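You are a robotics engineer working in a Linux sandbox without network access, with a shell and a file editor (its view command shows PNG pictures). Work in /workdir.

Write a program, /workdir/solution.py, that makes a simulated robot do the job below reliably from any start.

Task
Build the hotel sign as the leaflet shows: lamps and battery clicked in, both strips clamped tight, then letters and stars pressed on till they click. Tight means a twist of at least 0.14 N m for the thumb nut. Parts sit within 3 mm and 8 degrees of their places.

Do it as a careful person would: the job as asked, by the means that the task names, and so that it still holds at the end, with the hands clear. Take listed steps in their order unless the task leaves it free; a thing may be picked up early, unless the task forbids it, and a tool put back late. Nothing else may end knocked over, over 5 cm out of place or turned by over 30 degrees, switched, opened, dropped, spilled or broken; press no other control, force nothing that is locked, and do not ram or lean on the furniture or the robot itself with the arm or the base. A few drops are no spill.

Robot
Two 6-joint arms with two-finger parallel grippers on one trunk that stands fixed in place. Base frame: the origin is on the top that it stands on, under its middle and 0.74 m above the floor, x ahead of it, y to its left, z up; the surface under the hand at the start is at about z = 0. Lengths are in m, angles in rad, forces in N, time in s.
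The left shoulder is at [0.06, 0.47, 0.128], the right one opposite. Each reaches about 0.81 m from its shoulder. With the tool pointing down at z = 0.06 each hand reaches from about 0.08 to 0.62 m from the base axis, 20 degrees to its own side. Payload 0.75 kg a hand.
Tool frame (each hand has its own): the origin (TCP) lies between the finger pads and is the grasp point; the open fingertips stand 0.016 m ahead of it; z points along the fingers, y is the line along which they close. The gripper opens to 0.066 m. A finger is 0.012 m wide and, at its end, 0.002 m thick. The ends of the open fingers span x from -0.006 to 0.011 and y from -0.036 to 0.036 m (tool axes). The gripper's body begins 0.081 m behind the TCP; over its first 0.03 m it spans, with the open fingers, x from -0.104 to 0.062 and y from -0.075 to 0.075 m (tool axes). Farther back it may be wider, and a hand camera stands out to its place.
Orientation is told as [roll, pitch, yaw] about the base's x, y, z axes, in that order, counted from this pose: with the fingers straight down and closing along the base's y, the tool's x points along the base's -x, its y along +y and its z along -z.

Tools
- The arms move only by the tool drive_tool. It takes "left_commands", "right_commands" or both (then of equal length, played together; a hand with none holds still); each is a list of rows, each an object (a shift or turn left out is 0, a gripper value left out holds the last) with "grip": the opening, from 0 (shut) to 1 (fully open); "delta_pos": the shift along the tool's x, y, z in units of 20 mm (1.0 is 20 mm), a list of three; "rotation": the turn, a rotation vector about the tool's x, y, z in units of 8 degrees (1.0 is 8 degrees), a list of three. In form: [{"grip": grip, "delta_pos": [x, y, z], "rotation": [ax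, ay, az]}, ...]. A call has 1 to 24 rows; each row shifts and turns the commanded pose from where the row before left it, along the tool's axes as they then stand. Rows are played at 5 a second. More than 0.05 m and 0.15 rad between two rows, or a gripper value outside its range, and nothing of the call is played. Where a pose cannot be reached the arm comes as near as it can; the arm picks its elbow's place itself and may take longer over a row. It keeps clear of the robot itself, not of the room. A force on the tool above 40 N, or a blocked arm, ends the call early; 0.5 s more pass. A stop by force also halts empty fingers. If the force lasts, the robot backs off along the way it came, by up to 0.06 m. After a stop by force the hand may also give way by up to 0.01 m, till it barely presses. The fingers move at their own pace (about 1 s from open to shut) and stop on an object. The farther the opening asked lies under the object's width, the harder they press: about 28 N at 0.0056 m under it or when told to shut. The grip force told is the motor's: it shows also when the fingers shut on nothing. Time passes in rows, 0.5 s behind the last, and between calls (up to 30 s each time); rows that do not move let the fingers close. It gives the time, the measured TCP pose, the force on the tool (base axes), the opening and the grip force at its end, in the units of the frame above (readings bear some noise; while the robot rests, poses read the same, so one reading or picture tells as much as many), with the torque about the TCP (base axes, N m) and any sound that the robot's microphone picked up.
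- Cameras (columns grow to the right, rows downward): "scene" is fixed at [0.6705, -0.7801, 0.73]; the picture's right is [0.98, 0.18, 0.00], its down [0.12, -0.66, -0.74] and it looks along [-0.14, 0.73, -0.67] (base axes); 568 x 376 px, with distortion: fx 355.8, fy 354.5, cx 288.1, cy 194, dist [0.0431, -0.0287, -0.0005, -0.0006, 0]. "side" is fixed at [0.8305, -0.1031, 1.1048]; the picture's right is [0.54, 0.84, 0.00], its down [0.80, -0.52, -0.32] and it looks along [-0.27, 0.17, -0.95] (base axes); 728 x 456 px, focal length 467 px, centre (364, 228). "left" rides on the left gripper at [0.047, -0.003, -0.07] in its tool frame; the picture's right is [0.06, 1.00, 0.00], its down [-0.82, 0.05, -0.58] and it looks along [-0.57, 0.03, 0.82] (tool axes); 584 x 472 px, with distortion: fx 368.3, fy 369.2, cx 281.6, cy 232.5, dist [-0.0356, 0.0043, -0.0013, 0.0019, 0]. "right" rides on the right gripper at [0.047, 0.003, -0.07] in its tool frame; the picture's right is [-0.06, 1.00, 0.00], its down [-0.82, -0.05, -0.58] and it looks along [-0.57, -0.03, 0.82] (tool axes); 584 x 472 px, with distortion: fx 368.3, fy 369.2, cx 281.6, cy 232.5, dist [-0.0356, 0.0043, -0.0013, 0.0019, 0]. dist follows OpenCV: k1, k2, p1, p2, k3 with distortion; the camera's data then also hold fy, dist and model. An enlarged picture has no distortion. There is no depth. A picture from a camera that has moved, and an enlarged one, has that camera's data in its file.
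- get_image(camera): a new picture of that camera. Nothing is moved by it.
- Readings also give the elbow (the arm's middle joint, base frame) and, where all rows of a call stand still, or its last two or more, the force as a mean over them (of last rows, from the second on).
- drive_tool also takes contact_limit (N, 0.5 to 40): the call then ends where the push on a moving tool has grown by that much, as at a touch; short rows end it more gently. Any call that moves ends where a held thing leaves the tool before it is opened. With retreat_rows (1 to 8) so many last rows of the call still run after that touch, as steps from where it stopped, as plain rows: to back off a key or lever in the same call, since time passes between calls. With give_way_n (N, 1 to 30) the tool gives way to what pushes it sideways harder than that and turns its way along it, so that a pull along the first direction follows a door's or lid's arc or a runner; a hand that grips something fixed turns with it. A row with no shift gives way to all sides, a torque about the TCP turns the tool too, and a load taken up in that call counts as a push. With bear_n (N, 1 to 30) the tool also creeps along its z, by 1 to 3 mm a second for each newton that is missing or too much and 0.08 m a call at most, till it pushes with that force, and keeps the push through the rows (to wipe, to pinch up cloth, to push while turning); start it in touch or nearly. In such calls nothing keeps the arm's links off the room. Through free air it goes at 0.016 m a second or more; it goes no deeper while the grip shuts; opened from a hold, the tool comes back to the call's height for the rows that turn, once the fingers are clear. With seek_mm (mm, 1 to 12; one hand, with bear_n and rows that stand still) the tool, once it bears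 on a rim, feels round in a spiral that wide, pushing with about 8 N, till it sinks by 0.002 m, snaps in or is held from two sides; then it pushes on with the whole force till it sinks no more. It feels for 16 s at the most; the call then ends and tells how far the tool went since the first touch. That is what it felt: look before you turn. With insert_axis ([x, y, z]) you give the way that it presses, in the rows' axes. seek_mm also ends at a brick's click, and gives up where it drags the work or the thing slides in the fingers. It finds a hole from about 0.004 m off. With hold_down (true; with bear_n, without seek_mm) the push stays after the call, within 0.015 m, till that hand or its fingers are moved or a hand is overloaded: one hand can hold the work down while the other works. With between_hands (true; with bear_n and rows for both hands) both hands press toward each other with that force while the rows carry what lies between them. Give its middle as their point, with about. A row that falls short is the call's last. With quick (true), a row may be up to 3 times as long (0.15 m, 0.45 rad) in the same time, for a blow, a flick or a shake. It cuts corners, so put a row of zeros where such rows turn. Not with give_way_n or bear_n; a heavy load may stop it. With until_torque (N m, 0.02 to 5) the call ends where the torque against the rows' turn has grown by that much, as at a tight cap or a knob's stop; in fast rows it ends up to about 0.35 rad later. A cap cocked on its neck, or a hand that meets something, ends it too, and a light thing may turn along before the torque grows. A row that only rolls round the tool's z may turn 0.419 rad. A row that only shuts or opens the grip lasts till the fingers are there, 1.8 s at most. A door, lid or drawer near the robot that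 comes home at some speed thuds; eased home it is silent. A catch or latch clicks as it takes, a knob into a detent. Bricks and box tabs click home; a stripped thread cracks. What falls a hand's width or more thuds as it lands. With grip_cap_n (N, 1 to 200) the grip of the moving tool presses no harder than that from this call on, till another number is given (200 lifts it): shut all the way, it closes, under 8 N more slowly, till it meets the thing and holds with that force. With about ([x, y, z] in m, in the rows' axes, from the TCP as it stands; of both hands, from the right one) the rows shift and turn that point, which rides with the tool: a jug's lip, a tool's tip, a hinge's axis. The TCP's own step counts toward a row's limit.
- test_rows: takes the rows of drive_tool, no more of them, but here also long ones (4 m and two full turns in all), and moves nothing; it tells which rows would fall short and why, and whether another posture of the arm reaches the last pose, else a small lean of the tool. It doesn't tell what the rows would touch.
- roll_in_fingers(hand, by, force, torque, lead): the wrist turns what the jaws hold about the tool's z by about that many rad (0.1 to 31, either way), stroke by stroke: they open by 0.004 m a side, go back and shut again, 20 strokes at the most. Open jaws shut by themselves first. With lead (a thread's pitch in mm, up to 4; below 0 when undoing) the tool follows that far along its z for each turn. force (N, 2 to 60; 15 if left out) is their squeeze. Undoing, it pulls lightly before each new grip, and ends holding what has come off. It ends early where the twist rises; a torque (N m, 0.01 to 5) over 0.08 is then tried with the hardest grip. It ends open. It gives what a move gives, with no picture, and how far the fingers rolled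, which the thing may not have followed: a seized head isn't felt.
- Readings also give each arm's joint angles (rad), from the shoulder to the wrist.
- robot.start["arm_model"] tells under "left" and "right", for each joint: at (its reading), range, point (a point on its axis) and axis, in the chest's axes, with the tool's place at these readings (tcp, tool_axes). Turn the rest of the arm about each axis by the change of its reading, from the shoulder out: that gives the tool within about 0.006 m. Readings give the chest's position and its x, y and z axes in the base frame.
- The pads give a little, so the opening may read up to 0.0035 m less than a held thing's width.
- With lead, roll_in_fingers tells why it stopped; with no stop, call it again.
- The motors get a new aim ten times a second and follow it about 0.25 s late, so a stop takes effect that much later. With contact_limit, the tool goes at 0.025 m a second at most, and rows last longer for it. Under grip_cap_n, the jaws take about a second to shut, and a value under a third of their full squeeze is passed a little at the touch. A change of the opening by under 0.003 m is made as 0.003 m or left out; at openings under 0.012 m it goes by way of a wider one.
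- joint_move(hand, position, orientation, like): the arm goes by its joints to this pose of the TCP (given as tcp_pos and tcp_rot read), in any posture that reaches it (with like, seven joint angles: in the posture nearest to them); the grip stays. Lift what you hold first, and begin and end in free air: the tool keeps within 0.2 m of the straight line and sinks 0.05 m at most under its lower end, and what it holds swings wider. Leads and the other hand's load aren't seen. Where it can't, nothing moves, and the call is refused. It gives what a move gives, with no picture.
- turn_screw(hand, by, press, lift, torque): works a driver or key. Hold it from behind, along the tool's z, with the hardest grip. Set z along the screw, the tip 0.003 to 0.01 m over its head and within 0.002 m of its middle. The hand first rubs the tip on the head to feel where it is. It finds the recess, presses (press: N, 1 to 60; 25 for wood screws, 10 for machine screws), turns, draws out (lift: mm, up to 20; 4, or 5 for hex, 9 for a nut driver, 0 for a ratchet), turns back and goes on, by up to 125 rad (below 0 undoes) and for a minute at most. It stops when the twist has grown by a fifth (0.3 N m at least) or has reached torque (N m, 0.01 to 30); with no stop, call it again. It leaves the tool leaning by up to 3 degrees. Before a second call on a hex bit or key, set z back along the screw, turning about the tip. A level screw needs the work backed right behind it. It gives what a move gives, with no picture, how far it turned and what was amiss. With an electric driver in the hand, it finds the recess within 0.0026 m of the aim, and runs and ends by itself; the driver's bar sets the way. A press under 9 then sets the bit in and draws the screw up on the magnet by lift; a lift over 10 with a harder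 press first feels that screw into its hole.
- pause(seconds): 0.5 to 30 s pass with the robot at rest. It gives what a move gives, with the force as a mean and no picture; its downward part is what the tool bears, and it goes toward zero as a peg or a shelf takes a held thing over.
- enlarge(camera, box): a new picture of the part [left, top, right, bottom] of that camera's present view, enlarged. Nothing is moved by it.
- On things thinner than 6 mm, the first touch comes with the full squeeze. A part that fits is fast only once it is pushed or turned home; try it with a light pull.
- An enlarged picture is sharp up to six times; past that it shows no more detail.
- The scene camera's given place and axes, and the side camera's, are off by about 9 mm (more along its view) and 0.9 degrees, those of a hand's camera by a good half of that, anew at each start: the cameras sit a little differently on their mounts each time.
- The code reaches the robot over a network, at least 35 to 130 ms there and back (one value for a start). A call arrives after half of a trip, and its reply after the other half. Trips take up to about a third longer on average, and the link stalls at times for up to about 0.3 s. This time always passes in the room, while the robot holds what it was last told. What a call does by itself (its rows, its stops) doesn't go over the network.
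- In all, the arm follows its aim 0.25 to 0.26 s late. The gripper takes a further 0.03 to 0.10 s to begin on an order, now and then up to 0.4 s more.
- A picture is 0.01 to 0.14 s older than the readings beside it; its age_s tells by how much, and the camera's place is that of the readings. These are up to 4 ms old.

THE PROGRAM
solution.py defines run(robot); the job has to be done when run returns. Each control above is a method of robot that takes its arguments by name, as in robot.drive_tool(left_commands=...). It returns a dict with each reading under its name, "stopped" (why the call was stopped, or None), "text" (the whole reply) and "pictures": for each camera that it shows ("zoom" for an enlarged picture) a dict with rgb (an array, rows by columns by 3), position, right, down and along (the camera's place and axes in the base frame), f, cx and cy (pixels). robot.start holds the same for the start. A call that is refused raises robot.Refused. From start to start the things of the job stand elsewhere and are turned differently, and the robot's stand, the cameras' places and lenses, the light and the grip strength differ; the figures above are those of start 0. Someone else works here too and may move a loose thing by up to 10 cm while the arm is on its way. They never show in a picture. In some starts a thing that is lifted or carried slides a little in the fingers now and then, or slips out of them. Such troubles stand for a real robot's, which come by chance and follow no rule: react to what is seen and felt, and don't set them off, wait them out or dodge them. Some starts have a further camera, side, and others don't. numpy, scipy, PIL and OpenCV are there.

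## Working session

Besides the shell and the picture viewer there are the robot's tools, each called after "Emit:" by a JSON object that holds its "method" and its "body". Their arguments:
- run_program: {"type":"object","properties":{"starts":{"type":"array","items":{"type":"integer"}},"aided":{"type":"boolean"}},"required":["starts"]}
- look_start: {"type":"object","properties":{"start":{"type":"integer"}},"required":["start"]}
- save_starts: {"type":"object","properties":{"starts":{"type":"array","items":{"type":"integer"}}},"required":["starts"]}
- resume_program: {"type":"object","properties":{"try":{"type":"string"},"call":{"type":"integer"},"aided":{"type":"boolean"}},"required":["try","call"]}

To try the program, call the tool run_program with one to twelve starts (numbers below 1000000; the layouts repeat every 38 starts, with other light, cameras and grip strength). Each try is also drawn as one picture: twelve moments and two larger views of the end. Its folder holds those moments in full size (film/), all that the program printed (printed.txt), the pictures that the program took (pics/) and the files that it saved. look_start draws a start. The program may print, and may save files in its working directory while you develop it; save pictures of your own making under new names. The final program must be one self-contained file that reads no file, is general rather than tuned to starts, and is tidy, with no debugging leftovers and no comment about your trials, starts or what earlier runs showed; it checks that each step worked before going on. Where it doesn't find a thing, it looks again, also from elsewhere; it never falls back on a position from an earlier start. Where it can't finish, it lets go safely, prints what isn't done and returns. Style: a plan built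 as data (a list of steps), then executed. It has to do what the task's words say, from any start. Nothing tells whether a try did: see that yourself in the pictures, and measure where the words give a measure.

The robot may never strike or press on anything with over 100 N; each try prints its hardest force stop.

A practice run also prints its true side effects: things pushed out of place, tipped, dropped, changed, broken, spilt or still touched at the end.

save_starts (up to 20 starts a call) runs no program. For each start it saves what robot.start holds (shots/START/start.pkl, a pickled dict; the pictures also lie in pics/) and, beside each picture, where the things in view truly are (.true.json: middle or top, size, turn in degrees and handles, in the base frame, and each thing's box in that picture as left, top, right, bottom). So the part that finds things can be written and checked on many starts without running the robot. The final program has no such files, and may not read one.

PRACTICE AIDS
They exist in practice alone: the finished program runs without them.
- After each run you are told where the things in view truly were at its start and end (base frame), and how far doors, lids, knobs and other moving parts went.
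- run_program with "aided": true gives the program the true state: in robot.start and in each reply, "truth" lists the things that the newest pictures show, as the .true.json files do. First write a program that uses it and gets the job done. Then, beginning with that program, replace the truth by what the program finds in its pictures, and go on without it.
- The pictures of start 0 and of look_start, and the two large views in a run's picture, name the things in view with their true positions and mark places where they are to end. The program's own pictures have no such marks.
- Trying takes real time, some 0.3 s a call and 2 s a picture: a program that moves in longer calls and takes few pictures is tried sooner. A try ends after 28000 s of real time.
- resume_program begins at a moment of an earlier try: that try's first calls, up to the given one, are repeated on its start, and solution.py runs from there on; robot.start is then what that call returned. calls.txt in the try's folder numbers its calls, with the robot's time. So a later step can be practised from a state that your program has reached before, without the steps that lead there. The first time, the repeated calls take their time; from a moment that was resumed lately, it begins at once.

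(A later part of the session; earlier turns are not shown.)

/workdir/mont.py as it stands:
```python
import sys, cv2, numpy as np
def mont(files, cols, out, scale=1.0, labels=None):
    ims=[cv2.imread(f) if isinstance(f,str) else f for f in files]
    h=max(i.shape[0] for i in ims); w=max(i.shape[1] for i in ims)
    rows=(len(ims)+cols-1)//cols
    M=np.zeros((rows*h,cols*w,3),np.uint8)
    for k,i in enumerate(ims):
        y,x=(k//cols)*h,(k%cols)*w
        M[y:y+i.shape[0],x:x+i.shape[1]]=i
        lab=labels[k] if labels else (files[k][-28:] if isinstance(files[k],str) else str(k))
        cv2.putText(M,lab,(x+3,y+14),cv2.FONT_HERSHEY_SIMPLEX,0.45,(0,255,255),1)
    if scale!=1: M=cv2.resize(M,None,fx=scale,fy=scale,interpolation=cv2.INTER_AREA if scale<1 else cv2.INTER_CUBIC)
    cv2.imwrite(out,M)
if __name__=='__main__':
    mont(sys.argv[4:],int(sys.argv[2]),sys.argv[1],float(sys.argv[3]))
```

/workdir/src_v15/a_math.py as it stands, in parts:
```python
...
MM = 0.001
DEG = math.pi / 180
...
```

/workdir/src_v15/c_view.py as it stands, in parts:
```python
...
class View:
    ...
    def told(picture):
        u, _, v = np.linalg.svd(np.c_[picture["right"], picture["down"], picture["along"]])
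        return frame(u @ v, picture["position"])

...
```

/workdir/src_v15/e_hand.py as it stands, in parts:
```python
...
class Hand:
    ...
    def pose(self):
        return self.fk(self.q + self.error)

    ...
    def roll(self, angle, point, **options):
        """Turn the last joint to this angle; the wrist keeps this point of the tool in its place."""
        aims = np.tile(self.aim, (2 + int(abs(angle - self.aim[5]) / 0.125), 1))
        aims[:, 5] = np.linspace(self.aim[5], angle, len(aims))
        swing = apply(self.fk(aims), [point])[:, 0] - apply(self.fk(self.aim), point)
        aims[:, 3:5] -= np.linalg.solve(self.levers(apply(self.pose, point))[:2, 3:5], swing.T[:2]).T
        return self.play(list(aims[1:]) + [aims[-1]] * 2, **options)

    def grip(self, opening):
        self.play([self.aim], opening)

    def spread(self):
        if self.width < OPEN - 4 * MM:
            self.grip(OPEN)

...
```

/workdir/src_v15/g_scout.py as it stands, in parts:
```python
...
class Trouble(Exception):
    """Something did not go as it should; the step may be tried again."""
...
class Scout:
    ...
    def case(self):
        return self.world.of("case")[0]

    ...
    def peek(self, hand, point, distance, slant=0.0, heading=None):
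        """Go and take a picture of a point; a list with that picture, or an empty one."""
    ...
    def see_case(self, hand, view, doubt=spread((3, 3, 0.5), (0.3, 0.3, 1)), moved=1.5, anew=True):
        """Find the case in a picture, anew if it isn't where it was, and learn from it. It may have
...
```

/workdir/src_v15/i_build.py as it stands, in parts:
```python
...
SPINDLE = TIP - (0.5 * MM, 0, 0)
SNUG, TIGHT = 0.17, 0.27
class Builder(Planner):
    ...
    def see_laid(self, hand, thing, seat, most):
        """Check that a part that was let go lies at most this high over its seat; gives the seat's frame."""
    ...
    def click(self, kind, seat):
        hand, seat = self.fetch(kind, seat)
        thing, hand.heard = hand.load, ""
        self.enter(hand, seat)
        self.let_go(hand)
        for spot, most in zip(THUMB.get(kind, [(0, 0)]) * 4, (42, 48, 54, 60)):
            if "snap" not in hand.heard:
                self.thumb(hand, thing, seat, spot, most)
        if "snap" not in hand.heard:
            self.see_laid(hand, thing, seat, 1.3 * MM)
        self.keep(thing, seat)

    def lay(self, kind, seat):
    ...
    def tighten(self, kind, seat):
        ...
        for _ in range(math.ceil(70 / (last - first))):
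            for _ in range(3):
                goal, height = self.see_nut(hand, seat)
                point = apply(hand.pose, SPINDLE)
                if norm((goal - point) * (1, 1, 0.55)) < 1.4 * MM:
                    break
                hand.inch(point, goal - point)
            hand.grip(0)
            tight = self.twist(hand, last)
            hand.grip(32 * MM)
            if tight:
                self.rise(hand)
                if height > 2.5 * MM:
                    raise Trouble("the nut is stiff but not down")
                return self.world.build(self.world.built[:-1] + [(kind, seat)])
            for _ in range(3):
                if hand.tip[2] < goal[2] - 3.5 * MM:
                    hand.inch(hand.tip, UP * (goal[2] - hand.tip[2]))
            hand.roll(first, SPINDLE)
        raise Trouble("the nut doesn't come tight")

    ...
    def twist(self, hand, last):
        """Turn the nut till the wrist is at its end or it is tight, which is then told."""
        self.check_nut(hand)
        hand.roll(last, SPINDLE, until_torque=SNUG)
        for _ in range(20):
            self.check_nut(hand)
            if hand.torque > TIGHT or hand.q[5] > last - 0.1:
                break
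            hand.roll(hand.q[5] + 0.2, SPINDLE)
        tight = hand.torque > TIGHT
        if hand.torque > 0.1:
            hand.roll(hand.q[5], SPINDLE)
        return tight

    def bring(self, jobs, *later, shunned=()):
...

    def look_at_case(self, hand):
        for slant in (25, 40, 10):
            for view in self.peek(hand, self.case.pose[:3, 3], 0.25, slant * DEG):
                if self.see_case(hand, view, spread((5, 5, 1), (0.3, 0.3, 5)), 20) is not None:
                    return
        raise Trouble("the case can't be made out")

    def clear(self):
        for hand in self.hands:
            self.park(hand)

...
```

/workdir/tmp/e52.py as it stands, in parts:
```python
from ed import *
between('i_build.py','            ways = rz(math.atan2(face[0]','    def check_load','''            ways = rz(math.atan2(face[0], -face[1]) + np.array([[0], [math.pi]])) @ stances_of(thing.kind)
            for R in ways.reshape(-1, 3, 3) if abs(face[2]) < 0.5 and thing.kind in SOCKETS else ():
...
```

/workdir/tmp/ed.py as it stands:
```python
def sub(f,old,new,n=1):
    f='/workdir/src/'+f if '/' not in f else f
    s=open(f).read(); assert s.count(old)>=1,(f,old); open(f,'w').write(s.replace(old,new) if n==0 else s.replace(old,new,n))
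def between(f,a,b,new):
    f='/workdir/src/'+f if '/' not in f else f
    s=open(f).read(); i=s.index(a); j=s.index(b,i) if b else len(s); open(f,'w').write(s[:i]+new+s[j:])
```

View /workdir/tmp/o.png

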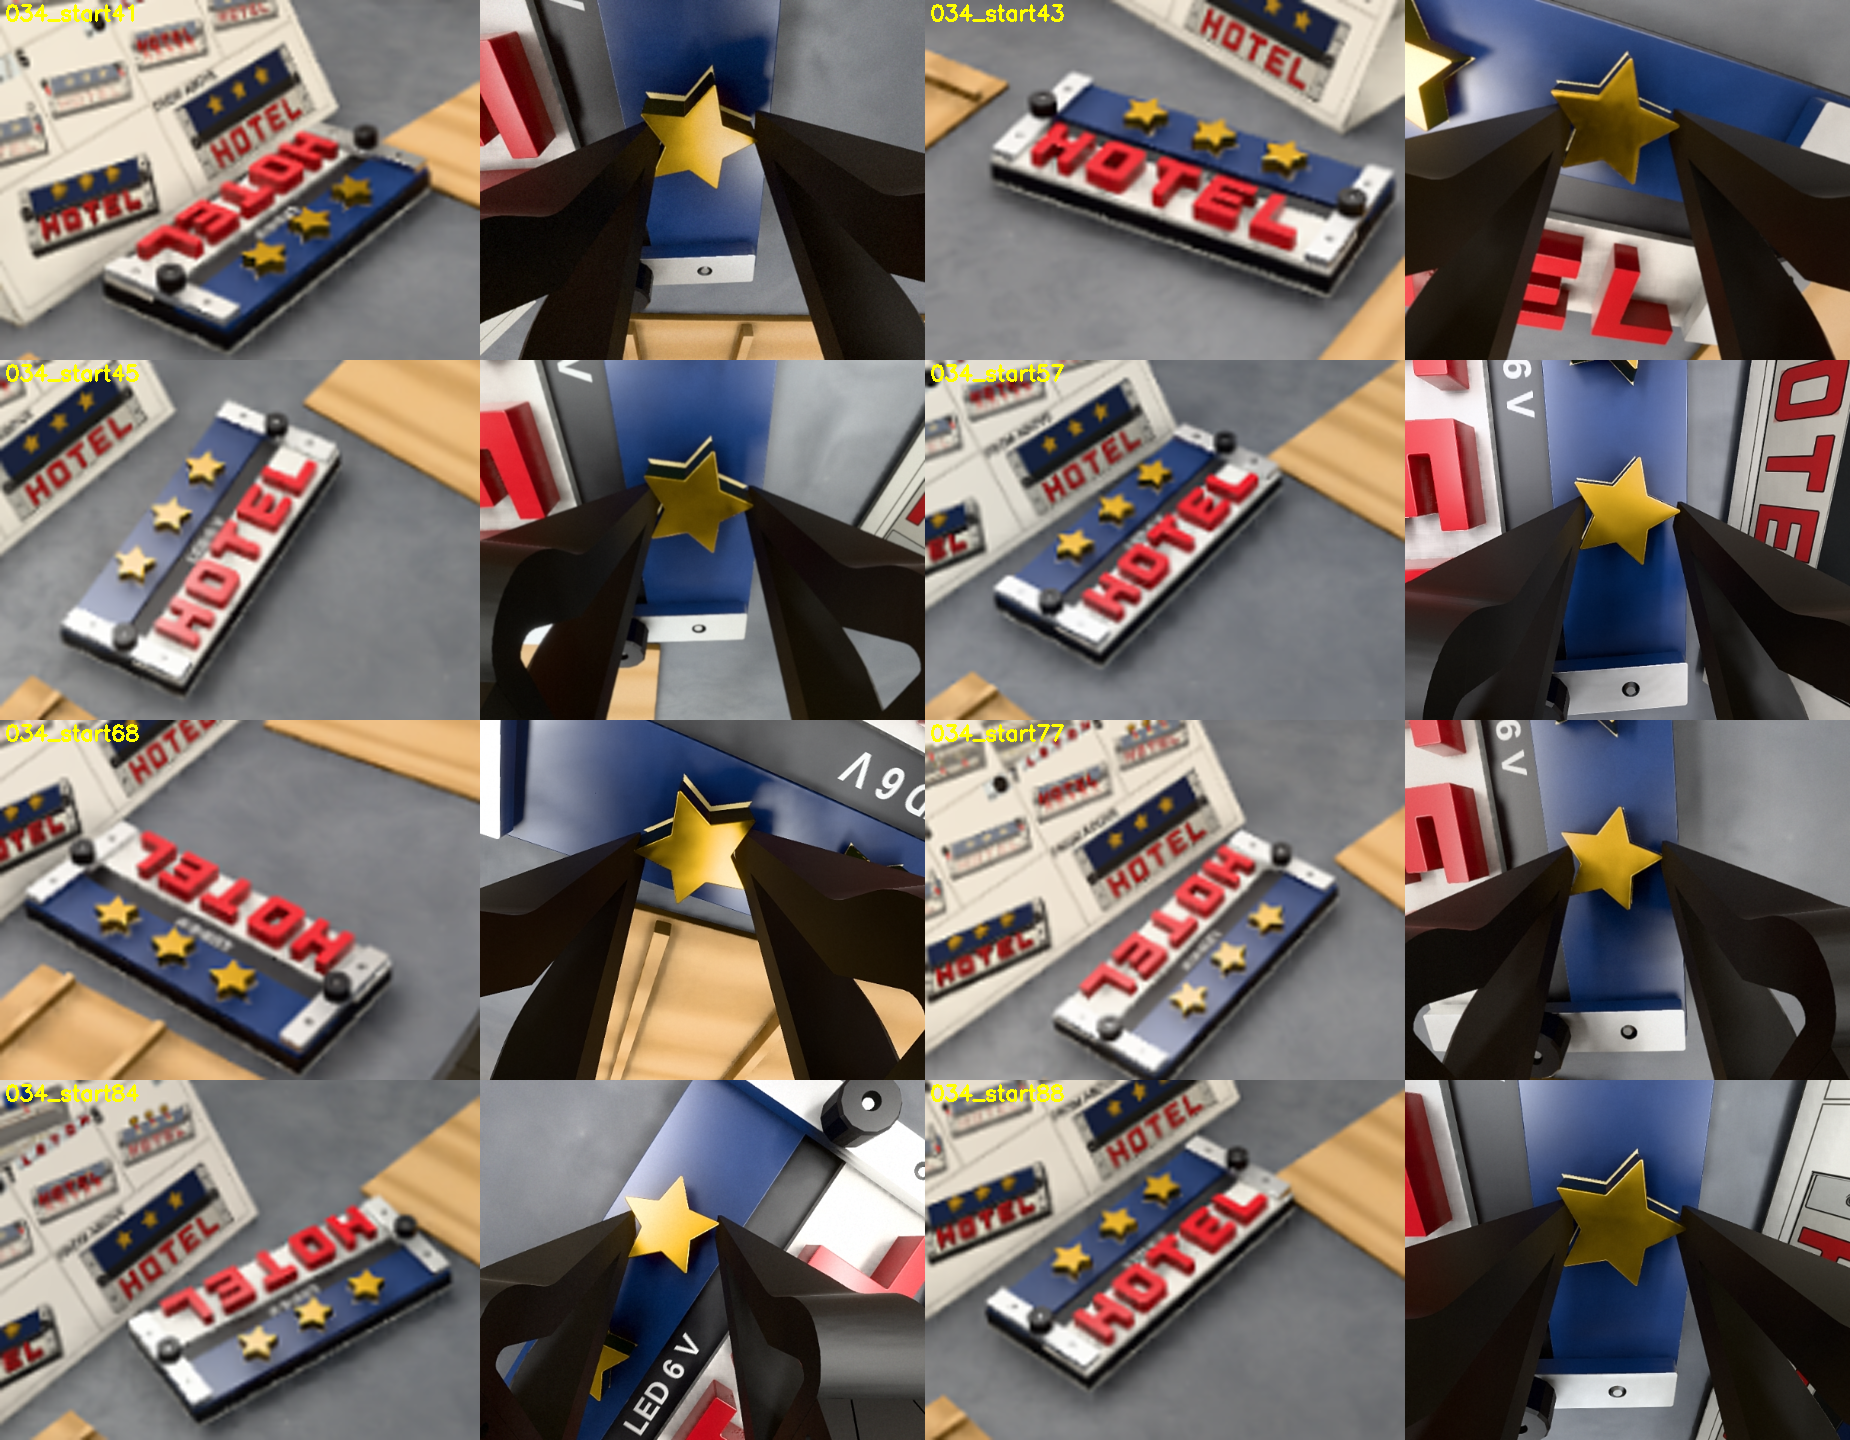

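```bash
cd /workdir && export PYTHONPATH=$PYTHONPATH:.:tmp && cat runs/034_start68/printed.txt; awk '$4=="get_image" && $2>60 && $2<200 {printf "%s:%s ",$1,$2}' runs/034_start68/calls.txt; echo; ls runs/034_start68/pics/*.png | sed 's/.*\///' | sort -n | sed -n 1,70p | tr '\n' ' '; python3 tmp/plan.py $(ls -d runs/0*_start30 | tail -1 | cut -c6-)
```

```text
set the case within reach: the case can't be made out
tighten that nut: no hand can turn the nut where it is
tighten that nut: no hand can turn the nut where it is
press on the star: the star can't be made out in the fingers
The sign is built.
43:70.9 45:72.2 49:75.6 51:77.1 56:83.2 58:87.2 60:88.4 64:92.0 66:93.0 71:99.2 73:102.2 75:103.4 79:107.4 81:109.4 83:110.5 88:115.5 90:118.4 92:119.6 96:122.8 98:124.2 103:130.2 106:135.6 108:137.0 114:142.8 116:144.7 118:146.0 123:152.1 125:153.4 127:156.4 129:157.8 133:161.5 135:163.3 140:169.2 142:172.5 144:173.8 149:178.1 151:179.1 156:184.3 158:188.8 160:190.0 164:193.1 169:198.9 
000_left.png 000_right.png 000_scene.png 000_side.png 003_right.png 006_right.png 008_right.png 010_right.png 013_right.png 015_right.png 017_right.png 019_right.png 022_right.png 024_right.png 026_right.png 030_left.png 032_left.png 035_left.png 037_left.png 039_left.png 041_left.png 044_left.png 046_left.png 050_right.png 052_right.png 057_right.png 059_right.png 065_right.png 068_right.png 070_right.png 074_right.png 077_right.png 083_right.png 085_right.png 087_right.png 092_right.png 094_right.png 097_right.png 102_right.png 105_right.png 107_right.png 111_right.png 113_right.png 119_right.png 123_left.png 125_left.png 132_left.png 134_left.png 136_left.png 142_right.png 144_right.png 146_right.png 148_right.png 153_right.png 155_right.png 161_right.png 163_right.png 165_right.png 171_right.png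 173_right.png 178_right.png 181_right.png 183_right.png 187_right.png 193_right.png 197_left.png 199_left.png 204_left.png 213_right.png 215_right.png 026_start30 load 5 
  BRING [568, -128, 76] -r w26 x1 l22 n3-> [532, -101, 76] -r w21 x-132 l-15 n13-> [616, -143, 119] -r w21 x132 l28 n2-> [609, -155, 125] -r w21 x132 l-22 n4-> [559, -135, 132] -r w21 x132 l-15 n4-> [573, -171, 143] -r w21 x132 l0 n2-> [560, -181, 150] -r w21 x132 l8 n4-> [539, -205, 163] (11s)
    lamp l28> r22=1.9; lamp l28> r15=0.2; lamp l27> r15=0.7; lamp l35> r15=0.2; 
  BRING [539, -205, 163] (1s)
    battery r8=0.3; letterS r-15=0.4; starS r-1=0.0; bar r33=2.2; bar r0=0.0; nut r28=0.7; spin l0/inf; nut r22=0.4; spin r23/0.5; 
  BRING [539, -205, 163] (1s)
    H l-22> r28=1.5; O l-43> r22=0.5; T l15> r15=0.2; E l-22> r22=1.0; L l-43> r15=0.4; star l24> r22=0.4; star l22> r8=0.0; star l11> r22=0.4; 
  cpu 33 MB 237
```

```bash
cd /workdir && export PYTHONPATH=$PYTHONPATH:.:tmp && python3 - <<'E'
import glob
from mont import mont
fs=sorted([f for f in glob.glob('runs/034_start68/pics/*.png') if 50<=int(f.split('/')[-1].split('_')[0])<=165],key=lambda f:int(f.split('/')[-1].split('_')[0]))
mont(fs,7,'tmp/o.png',0.46,[f.split('/')[-1] for f in fs])
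E
```

```text
(no output)
```

View /workdir/tmp/o.png

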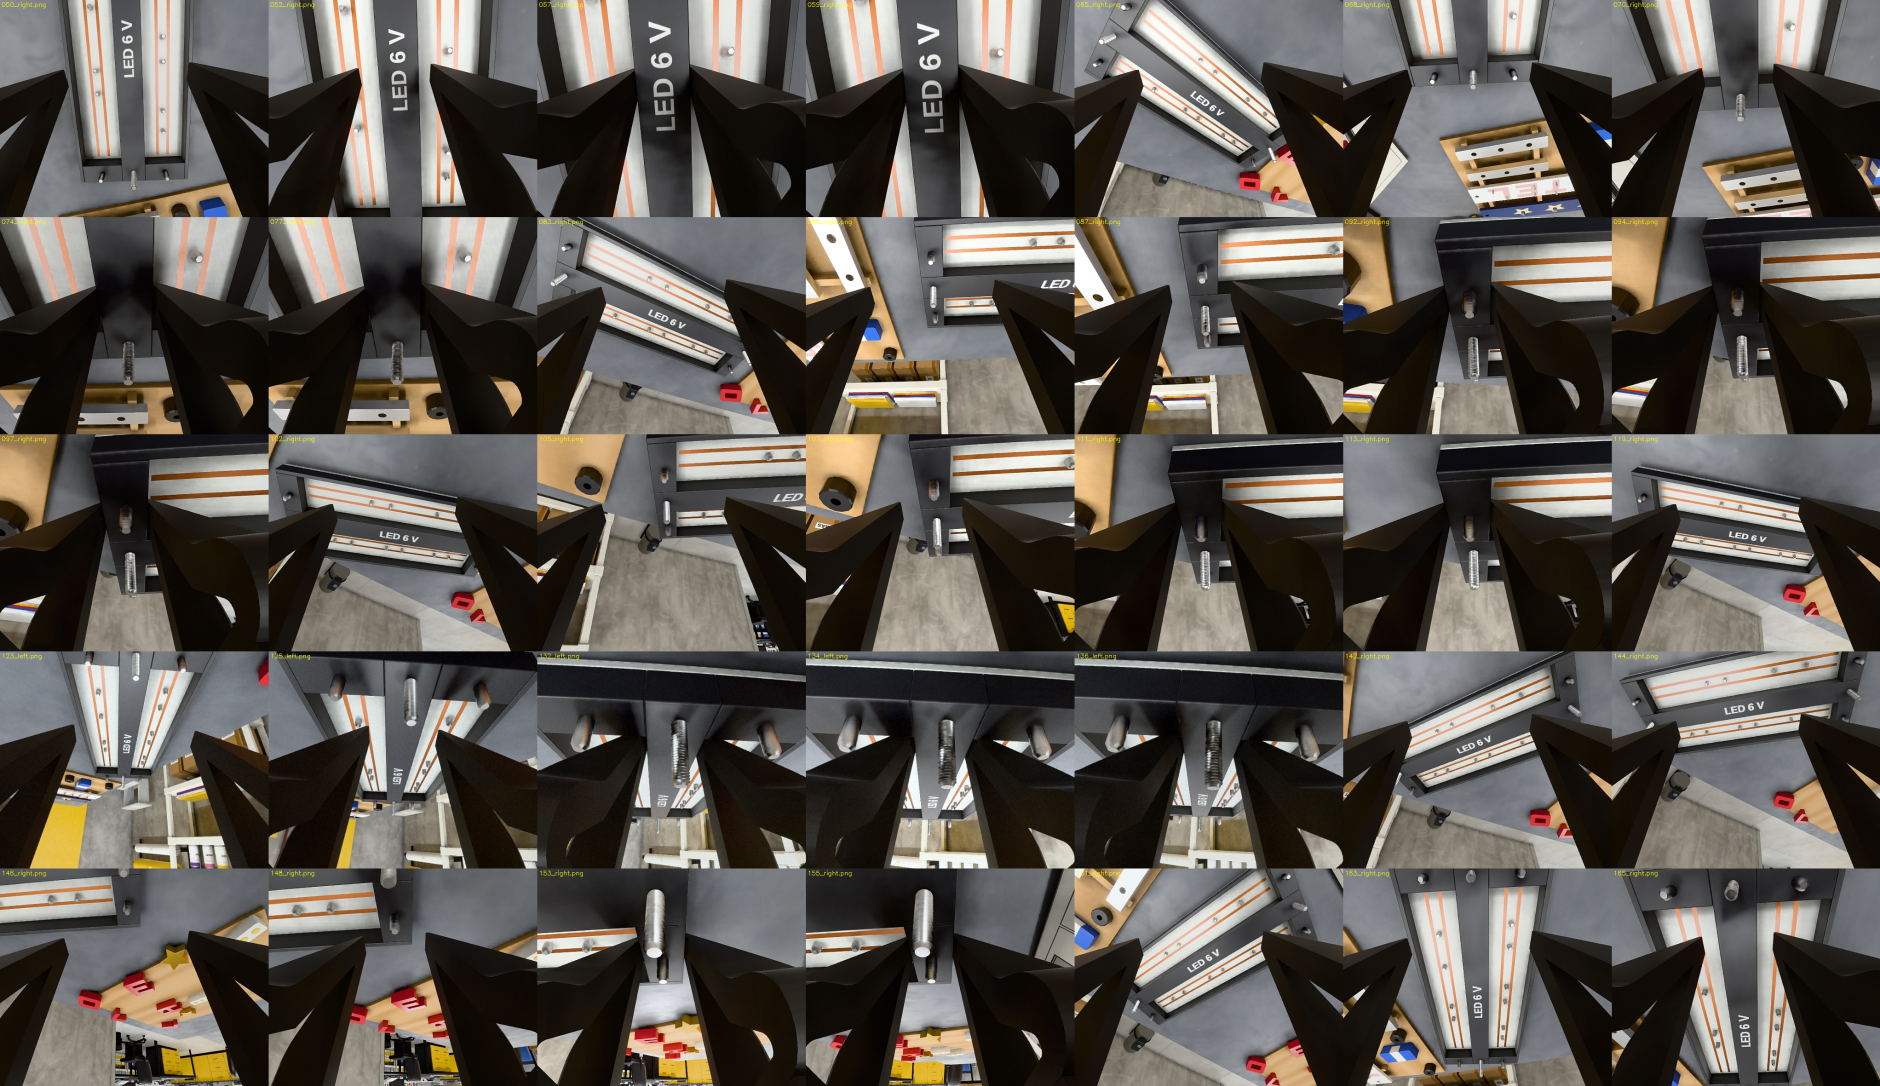

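```bash
cd /workdir && export PYTHONPATH=$PYTHONPATH:.:tmp && cat > tmp/e53.py <<'E'
from ed import *
between('i_build.py','    def look_at_case(','    def clear(','''    def look_at_case(self, first):
        for hand in sorted(self.hands, key=lambda h: h is not first):
            for slant in (25, 40, 10):
                for view in self.peek(hand, self.case.pose[:3, 3], 0.25, slant * DEG):
                    if self.see_case(hand, view, spread((5, 5, 1), (0.3, 0.3, 5)), 20) is not None:
                        return
        raise Trouble("the case can't be made out")

''')
sub('i_build.py','''            self.see_laid(hand, thing, seat, 1.3 * MM)
''','''            self.see_laid(hand, thing, seat, 1.3 * MM)
            print(f"The {kind} is down on its seat, but no click was heard.")
''')
sub('i_build.py','''            tight = self.twist(hand, last)
            hand.grip(32 * MM)
            if tight:
''','''            torque = self.twist(hand, last)
            hand.grip(32 * MM)
            if torque > TIGHT:
''')
sub('i_build.py','''                    raise Trouble("the nut is stiff but not down")
''','''                    raise Trouble("the nut is stiff but not down")
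                print(f"The thumb nut is tight; the wrist read a twist of {torque:.2f} N m.")
''')
sub('i_build.py','''or it is tight, which is then told."""''','''or it is tight; gives the twist that was reached."""''')
sub('i_build.py','''        tight = hand.torque > TIGHT
        if hand.torque > 0.1:
            hand.roll(hand.q[5], SPINDLE)
        return tight
''','''        torque = hand.torque
        if torque > 0.1:
            hand.roll(hand.q[5], SPINDLE)
        return torque
''')
E
python3 tmp/e53.py && cat src/e_hand.py | sed -n 1,250p; cat exp/none.py; ./mk.sh exp/none.py
```

```text
# ---------------------------------------------------------------- arms

OPEN, CLEAR = 66 * MM, 0.075
JOINTS = [0, 1, 3, 4, 5, 6]
LOW = np.array([-3.0, -1.0, 0.16, -3.0, 0.25, -3.0])
HIGH = np.array([3.0, 1.39, 2.5, 3.0, 2.17, 3.0])
STRETCHED = 0.52  # With the elbow straighter than this, small steps up or down come out as leaps.
STIFFNESS, FRICTION = np.array([80.0, 230, 400, 25, 100, 8]), 8.0
CREEP = np.array([[0, 0, -4.7, 0, 0.5, 0], [0, 0, 6.1, 2.2, 3.5, 2.8], [0, 0, -1.3, -1.0, -0.9, -1.2]]) * 0.001
SLACK = np.array([[-2, -45, -10, -2, -4, -3], [2, -6, 2, 2, 4, 3]]) * 0.001


def tool_at(tip, yaw, lean=0.0):
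    """The tool's frame with the fingertips at tip; a lean above 0 swings the camera overhead."""
    R = rz(yaw) @ DOWN @ ry(lean)
    return frame(R, np.asarray(tip, float) - R @ TIP)


def above(T, height):
    """The tool drawn back from T: straight up at first, then along its fingers."""
    return shifted(T, UP * height - max(height - 0.03, 0) * T[..., :3, 2] * (1, 1, 0))


def hovering(T, point):
    """The tool drawn back from T to the height for travelling, with this point still in its camera's view."""
    T = above(T, CLEAR)
    ahead, way = max(apply(inv(T), point)[0] - 0.01, 0), T[:3, 0] * (1, 1, 0)
    return shifted(T, ahead * way / (way @ way))


def gripper_points():
    """Points on the shut gripper, the finger that each rides on, and the margin that it stands for."""
    rows = []
    for z in (15.5, 11, 6, 0, -7, -15, -25, -38, -52, -66):
        back = 15.5 - z
        for x in np.linspace(-1.1 - 0.34 * back, 9.2 + 0.2 * back, 3):
            rows += [(x, k * (2.2 + 0.39 * back), z, k, (back > 12) + 2 * (back > 35)) for k in (-1, 1)]
    rows += [(x, 0, 15.5, k, 0) for x in (-1.1, 9.2) for k in (-1, 1)]
    rows += [(x, y, -81, 0, 4) for x in np.linspace(-104, 62, 8) for y in np.linspace(-75, 75, 7)]
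    rows += [(x, y, -58, 0, 3) for x in (40, 52, 64) for y in (-22, -8, 8, 22)]
    rows = np.array(rows)
    return rows[:, :3] * MM, rows[:, 3:4], rows[:, 4].astype(int)


GRIPPER = gripper_points()


class Hand:
    """An arm. q is what its joints read, aim what they were told, and error what has to be
    added to q to give the tool's true pose; lag is how far they stay behind going down and up."""

    def __init__(self, robot, name):
        self.robot, self.name = robot, name
        model, picture = robot.start["arm_model"][name], robot.start["pictures"][name]
        point, chest = np.array(model["point"]), UP * robot.start["chest position"][2]
        self.shoulder = point[1] + chest
        self.links = norm(point[3] - point[1]), norm(point[5] - point[3]), norm(model["tcp"] - point[5])
        q = self.ik(frame(np.array(model["tool_axes"]).T, model["tcp"] + chest))
        self.zero = q - np.array(model["at"])[JOINTS] * self.signs(q, model)
        self.sign = self.signs(q, model)
        self.heard = ""
        self.read(robot.start)
        self.aim, self.way, self.synced = self.q.copy(), np.zeros(6), False
        self.lag = SLACK.copy()
        self.error, self.side = np.zeros(6), np.sign(self.shoulder[1])
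        self.load, self.hold, self.held, self.support, self.parked = None, None, 0.0, 0.0, False
        self.mount = self.find_mount(picture)

    def signs(self, q, model):
        axes = self.jacobian(q)[3:].T @ self.fk(q)[:3, :3].T
        return np.sign((axes * np.array(model["axis"])[JOINTS]).sum(1))

    def find_mount(self, picture):
        """The camera's true place on the gripper, from where the fingers show in its picture."""
        told = inv(self.tcp) @ View.told(picture)
        view = View(picture, told)
        view.rgb = 16 * np.sqrt(np.maximum(view.rgb, 0))
        fit = view.track(finger_shape(self.width / MM), np.eye(4), carry(spread(6, 0.35), inv(told)))
        return inv(fit.pose) @ told

    def read(self, reply):
        name = self.name
        self.reply = reply
        turn = Rotation.from_euler("xyz", reply[name + "_tcp_rot"]).as_matrix()
        self.tcp = frame(turn @ DOWN, reply[name + "_tcp_pos"])
        self.q = self.zero + self.sign * np.array(reply[name + "_joint angles"])[JOINTS]
        self.width = reply[name + "_width"]
        self.force = np.array(reply.get(name + "_mean force", reply[name + "_force"]))
        self.torque = reply[name + "_moment"][2]
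        self.heard += reply.get("heard", "")

    # kinematics

    def ik(self, T, bent=0.0):
        a, b, c = self.links
        x, y, z = np.moveaxis(T[..., :3, 3] - c * T[..., :3, 2] - self.shoulder, -1, 0)
        waist, out = np.arctan2(y, x), np.hypot(x, y)
        elbow = np.arccos(np.clip((out ** 2 + z ** 2 - a * a - b * b) / (2 * a * b), -1, math.cos(bent)))
        shoulder = np.arctan2(out, z) - np.arctan2(b * np.sin(elbow), a + b * np.cos(elbow))
        M = ry(-shoulder - elbow) @ rz(-waist) @ T[..., :3, :3]
        return stack(waist, shoulder, elbow, np.arctan2(M[..., 1, 2], M[..., 0, 2]),
                     np.arccos(np.clip(M[..., 2, 2], -1, 1)), np.arctan2(M[..., 2, 1], -M[..., 2, 0]))

    def fk(self, q):
        a, b, c = self.links
        q = np.moveaxis(q, -1, 0)
        upper = rz(q[0]) @ ry(q[1])
        fore = upper @ ry(q[2])
        R = fore @ rz(q[3]) @ ry(q[4]) @ rz(q[5])
        return frame(R, self.shoulder + a * upper[..., 2] + b * fore[..., 2] + c * R[..., 2])

    def spheres(self, q):
        """Middles and radii of spheres that enclose the arm's links."""
        upper = rz(q[..., 0]) @ ry(q[..., 1])
        elbow = self.shoulder + self.links[0] * upper[..., 2]
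        knee = self.shoulder + 0.3 * (upper @ ry(-math.atan2(0.06, 0.3)))[..., 2]
        wrist = elbow + self.links[1] * (upper @ ry(q[..., 2]))[..., 2]
        tool = self.fk(q)
        chain = ((self.shoulder, knee, np.linspace(0.4, 1, 11), 0.034), (knee, elbow, (0.5, 1), 0.05),
                 (elbow, wrist, (0.08, 0.16), 0.045), (elbow, wrist, np.linspace(0.25, 1, 10), 0.036),
                 (wrist, tool[..., :3, 3], (0.15, 0.3, 0.45), 0.04))
        middles = [a + t * (b - a) for a, b, steps, _ in chain for t in steps]
        return np.stack(middles, -2), np.array([r for _, _, steps, r in chain for _ in steps])

    def jacobian(self, q):
        T = self.fk(q)
        return np.array([offset(T, moved) / 1e-5 for moved in self.fk(q + 1e-5 * np.eye(6))]).T

    def joints_for(self, T):
        return np.clip(self.ik(T, LOW[2] + self.error[2]) - self.error, LOW, HIGH)

    def strain(self, T):
        """How badly a pose suits the arm: 0 at ease, about 1 nearly stretched, infinite out of reach."""
        exact = self.ik(T)
        q = exact - self.error
        room = np.minimum(np.minimum(q - LOW, HIGH - q).min(-1), exact[..., 2] - 0.15)
        cost = 3 * np.maximum(0.9 - exact[..., 2], 0) ** 2 + 6 * np.maximum(STRETCHED - exact[..., 2], 0)
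        return np.where(room > 0, cost + 8 * np.maximum(0.12 - room, 0), np.inf)

    @property
    def pose(self):
        return self.fk(self.q + self.error)

    @property
    def tip(self):
        return apply(self.pose, TIP)

    # moving

    def jump(self, q):
        """Go by the joints; this also sets anew what they were told. Left to itself, the arm may take
        a roundabout way when the wrist has far to roll, so then it is led."""
        if abs(q[5] - self.aim[5]) > 2.8 and self.play([q])["stopped"]:
            return self.reply
        T, way = self.fk(q), np.where(q == self.aim, self.way, np.sign(q - self.aim))
        reading = np.zeros(7)
        reading[JOINTS] = (q - self.zero) * self.sign
        turn = Rotation.from_matrix(T[:3, :3] @ DOWN).as_euler("xyz")
        try:
            self.read(self.robot.joint_move(hand=self.name, position=T[:3, 3].tolist(),
                                            orientation=turn.tolist(), like=reading.tolist()))
        except self.robot.Refused:
            return self.play([q])
        self.aim, self.way, self.synced = q.copy(), way, not self.reply["stopped"]
        return self.reply

    def play(self, aims, grip=None, **options):
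        """Send the joints through these aims, in as many rows as that takes."""
        rows, last = [], self.aim
        for aim in aims:
            most = 0.4 if np.array_equal(aim[:5], last[:5]) else 0.13
            for count in range(1, 200):
                poses = self.fk(np.linspace(last, aim, count + 1))
                steps = np.array(list(map(offset, poses, poses[1:])))
                if (np.linalg.norm(steps.reshape(-1, 2, 3), axis=2) < (0.04, most)).all() \
                        and np.abs(aim - last).max() < 0.4 * count:
                    break
            for step in steps:
                step = (step / np.repeat([0.02, 8 * DEG], 3)).round(6).tolist()
                rows.append({"delta_pos": step[:3], "rotation": step[3:]})
                if grip is not None:
                    rows[-1]["grip"] = float(np.clip(grip / OPEN, 0, 1))
            self.way = np.where(np.abs(aim - last) > 0.0005, np.sign(aim - last), self.way)
            last = aim
        self.aim = np.array(last)
        for i in range(0, len(rows), 24):
            self.read(self.robot.drive_tool(**{self.name + "_commands": rows[i:i + 24]}, **options))
            if self.reply["stopped"]:
                self.aim, self.synced = self.q + self.lag.mean(0), False
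                break
        return self.reply

    def glide(self, *poses, step=0.03, grip=None):
        """Move the tool along straight lines through these poses, making up for the joints' friction."""
        before, path = self.q, [self.q]
        for start, end in zip((self.pose,) + poses, poses):
            d = offset(start, end)
            count = math.ceil(max(norm(d[:3]) / step, norm(d[3:]) / 0.1) - 1e-6)
            path += [self.joints_for(start @ nudge(d * (i + 1) / count)) for i in range(count)]
        aims, lag = [], self.aim - self.q
        for a, b in zip(path, path[1:]):
            lag = np.where(np.abs(b - a) * len(path) < 0.001, lag, np.where(b > a, self.lag[1], self.lag[0]))
            aims.append(b + lag)
        self.play(aims, grip)
        moved = self.q[1] - before[1]
        if self.synced and abs(moved) > 0.003 and moved * (path[-1] - path[-2])[1] > 0:
            way = int(moved > 0)
            self.lag[way, 1] += 0.5 * np.clip(self.aim[1] - self.q[1] - self.lag[way, 1], -0.008, 0.008)

    def levers(self, point):
        """How each joint shifts a point that rides with the tool, and turns the tool (base axes)."""
        J, T = self.jacobian(self.q + self.error), self.pose
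        turn = T[:3, :3] @ J[3:]
        return np.vstack([T[:3, :3] @ J[:3] - skew(point - T[:3, 3]) @ turn, turn])

    def inch(self, point, shift, turn=0.0):
        """Shift a point that rides with the tool and turn the tool about the upright, by the wrist and,
        for height, the elbow: waist and shoulder stick too much for small steps, so they are left at rest."""
        ways = [0, 1, 2, 5] if abs(shift[2]) > 2 * MM else [0, 1, 5]
        step, lag = np.zeros(6), self.aim - self.q
        step[-len(ways):] = np.linalg.solve(self.levers(point)[ways, -len(ways):], np.r_[shift, 0, 0, turn][ways])
        creep = CREEP[0] + CREEP[1] * np.sign(step) + CREEP[2] * self.way + 0.37 * lag
        lag = np.where(np.abs(step) > 0.001, creep, lag)
        aim = self.q + step + np.r_[self.lag.mean(0)[:2], lag[2:]]
        return self.play([aim, aim])

    def sink(self, point, depth):
        """Lower a point that rides with the tool by the shoulder alone; so it keeps to one arc, whatever it meets."""
        step, aims = -depth / self.levers(point)[2, 1], np.tile(self.aim, (3, 1))
        aims[:, 1] = self.q[1] + self.lag[int(step > 0), 1] + (0, step, step)
        return self.play(aims)

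    def rub(self, wrist):
        """Send the wrist's first two joints through these angles while the shoulder bears down lightly."""
        aims = np.tile(self.aim, (len(wrist), 1))
        aims[:, 1], aims[:, 3:5] = self.q[1] + self.lag[1, 1] + 0.009, wrist
        return self.play(aims)

    def bear(self, point, force, turn):
        """Tell the joints what it takes to meet this force at a point that rides with the tool, and to turn
        the tool about that point. A part of the force goes into the big joints' friction and spares the wrist."""
        J, share = self.levers(point), np.repeat([1, max(1 - FRICTION / norm(force), 0)], 3)
        aim = self.q + self.lag.mean(0) + np.linalg.solve(J, np.r_[0, 0, 0, turn]) - J[:3].T @ force * share / STIFFNESS
        count = math.ceil(norm(offset(self.fk(self.aim), self.fk(aim))[:3]) / 0.01)
        return self.play(list(np.linspace(self.aim, aim, count + 1)[1:]) + [aim] * 3)

    def roll(self, angle, point, **options):
        """Turn the last joint to this angle; the wrist keeps this point of the tool in its place."""
```

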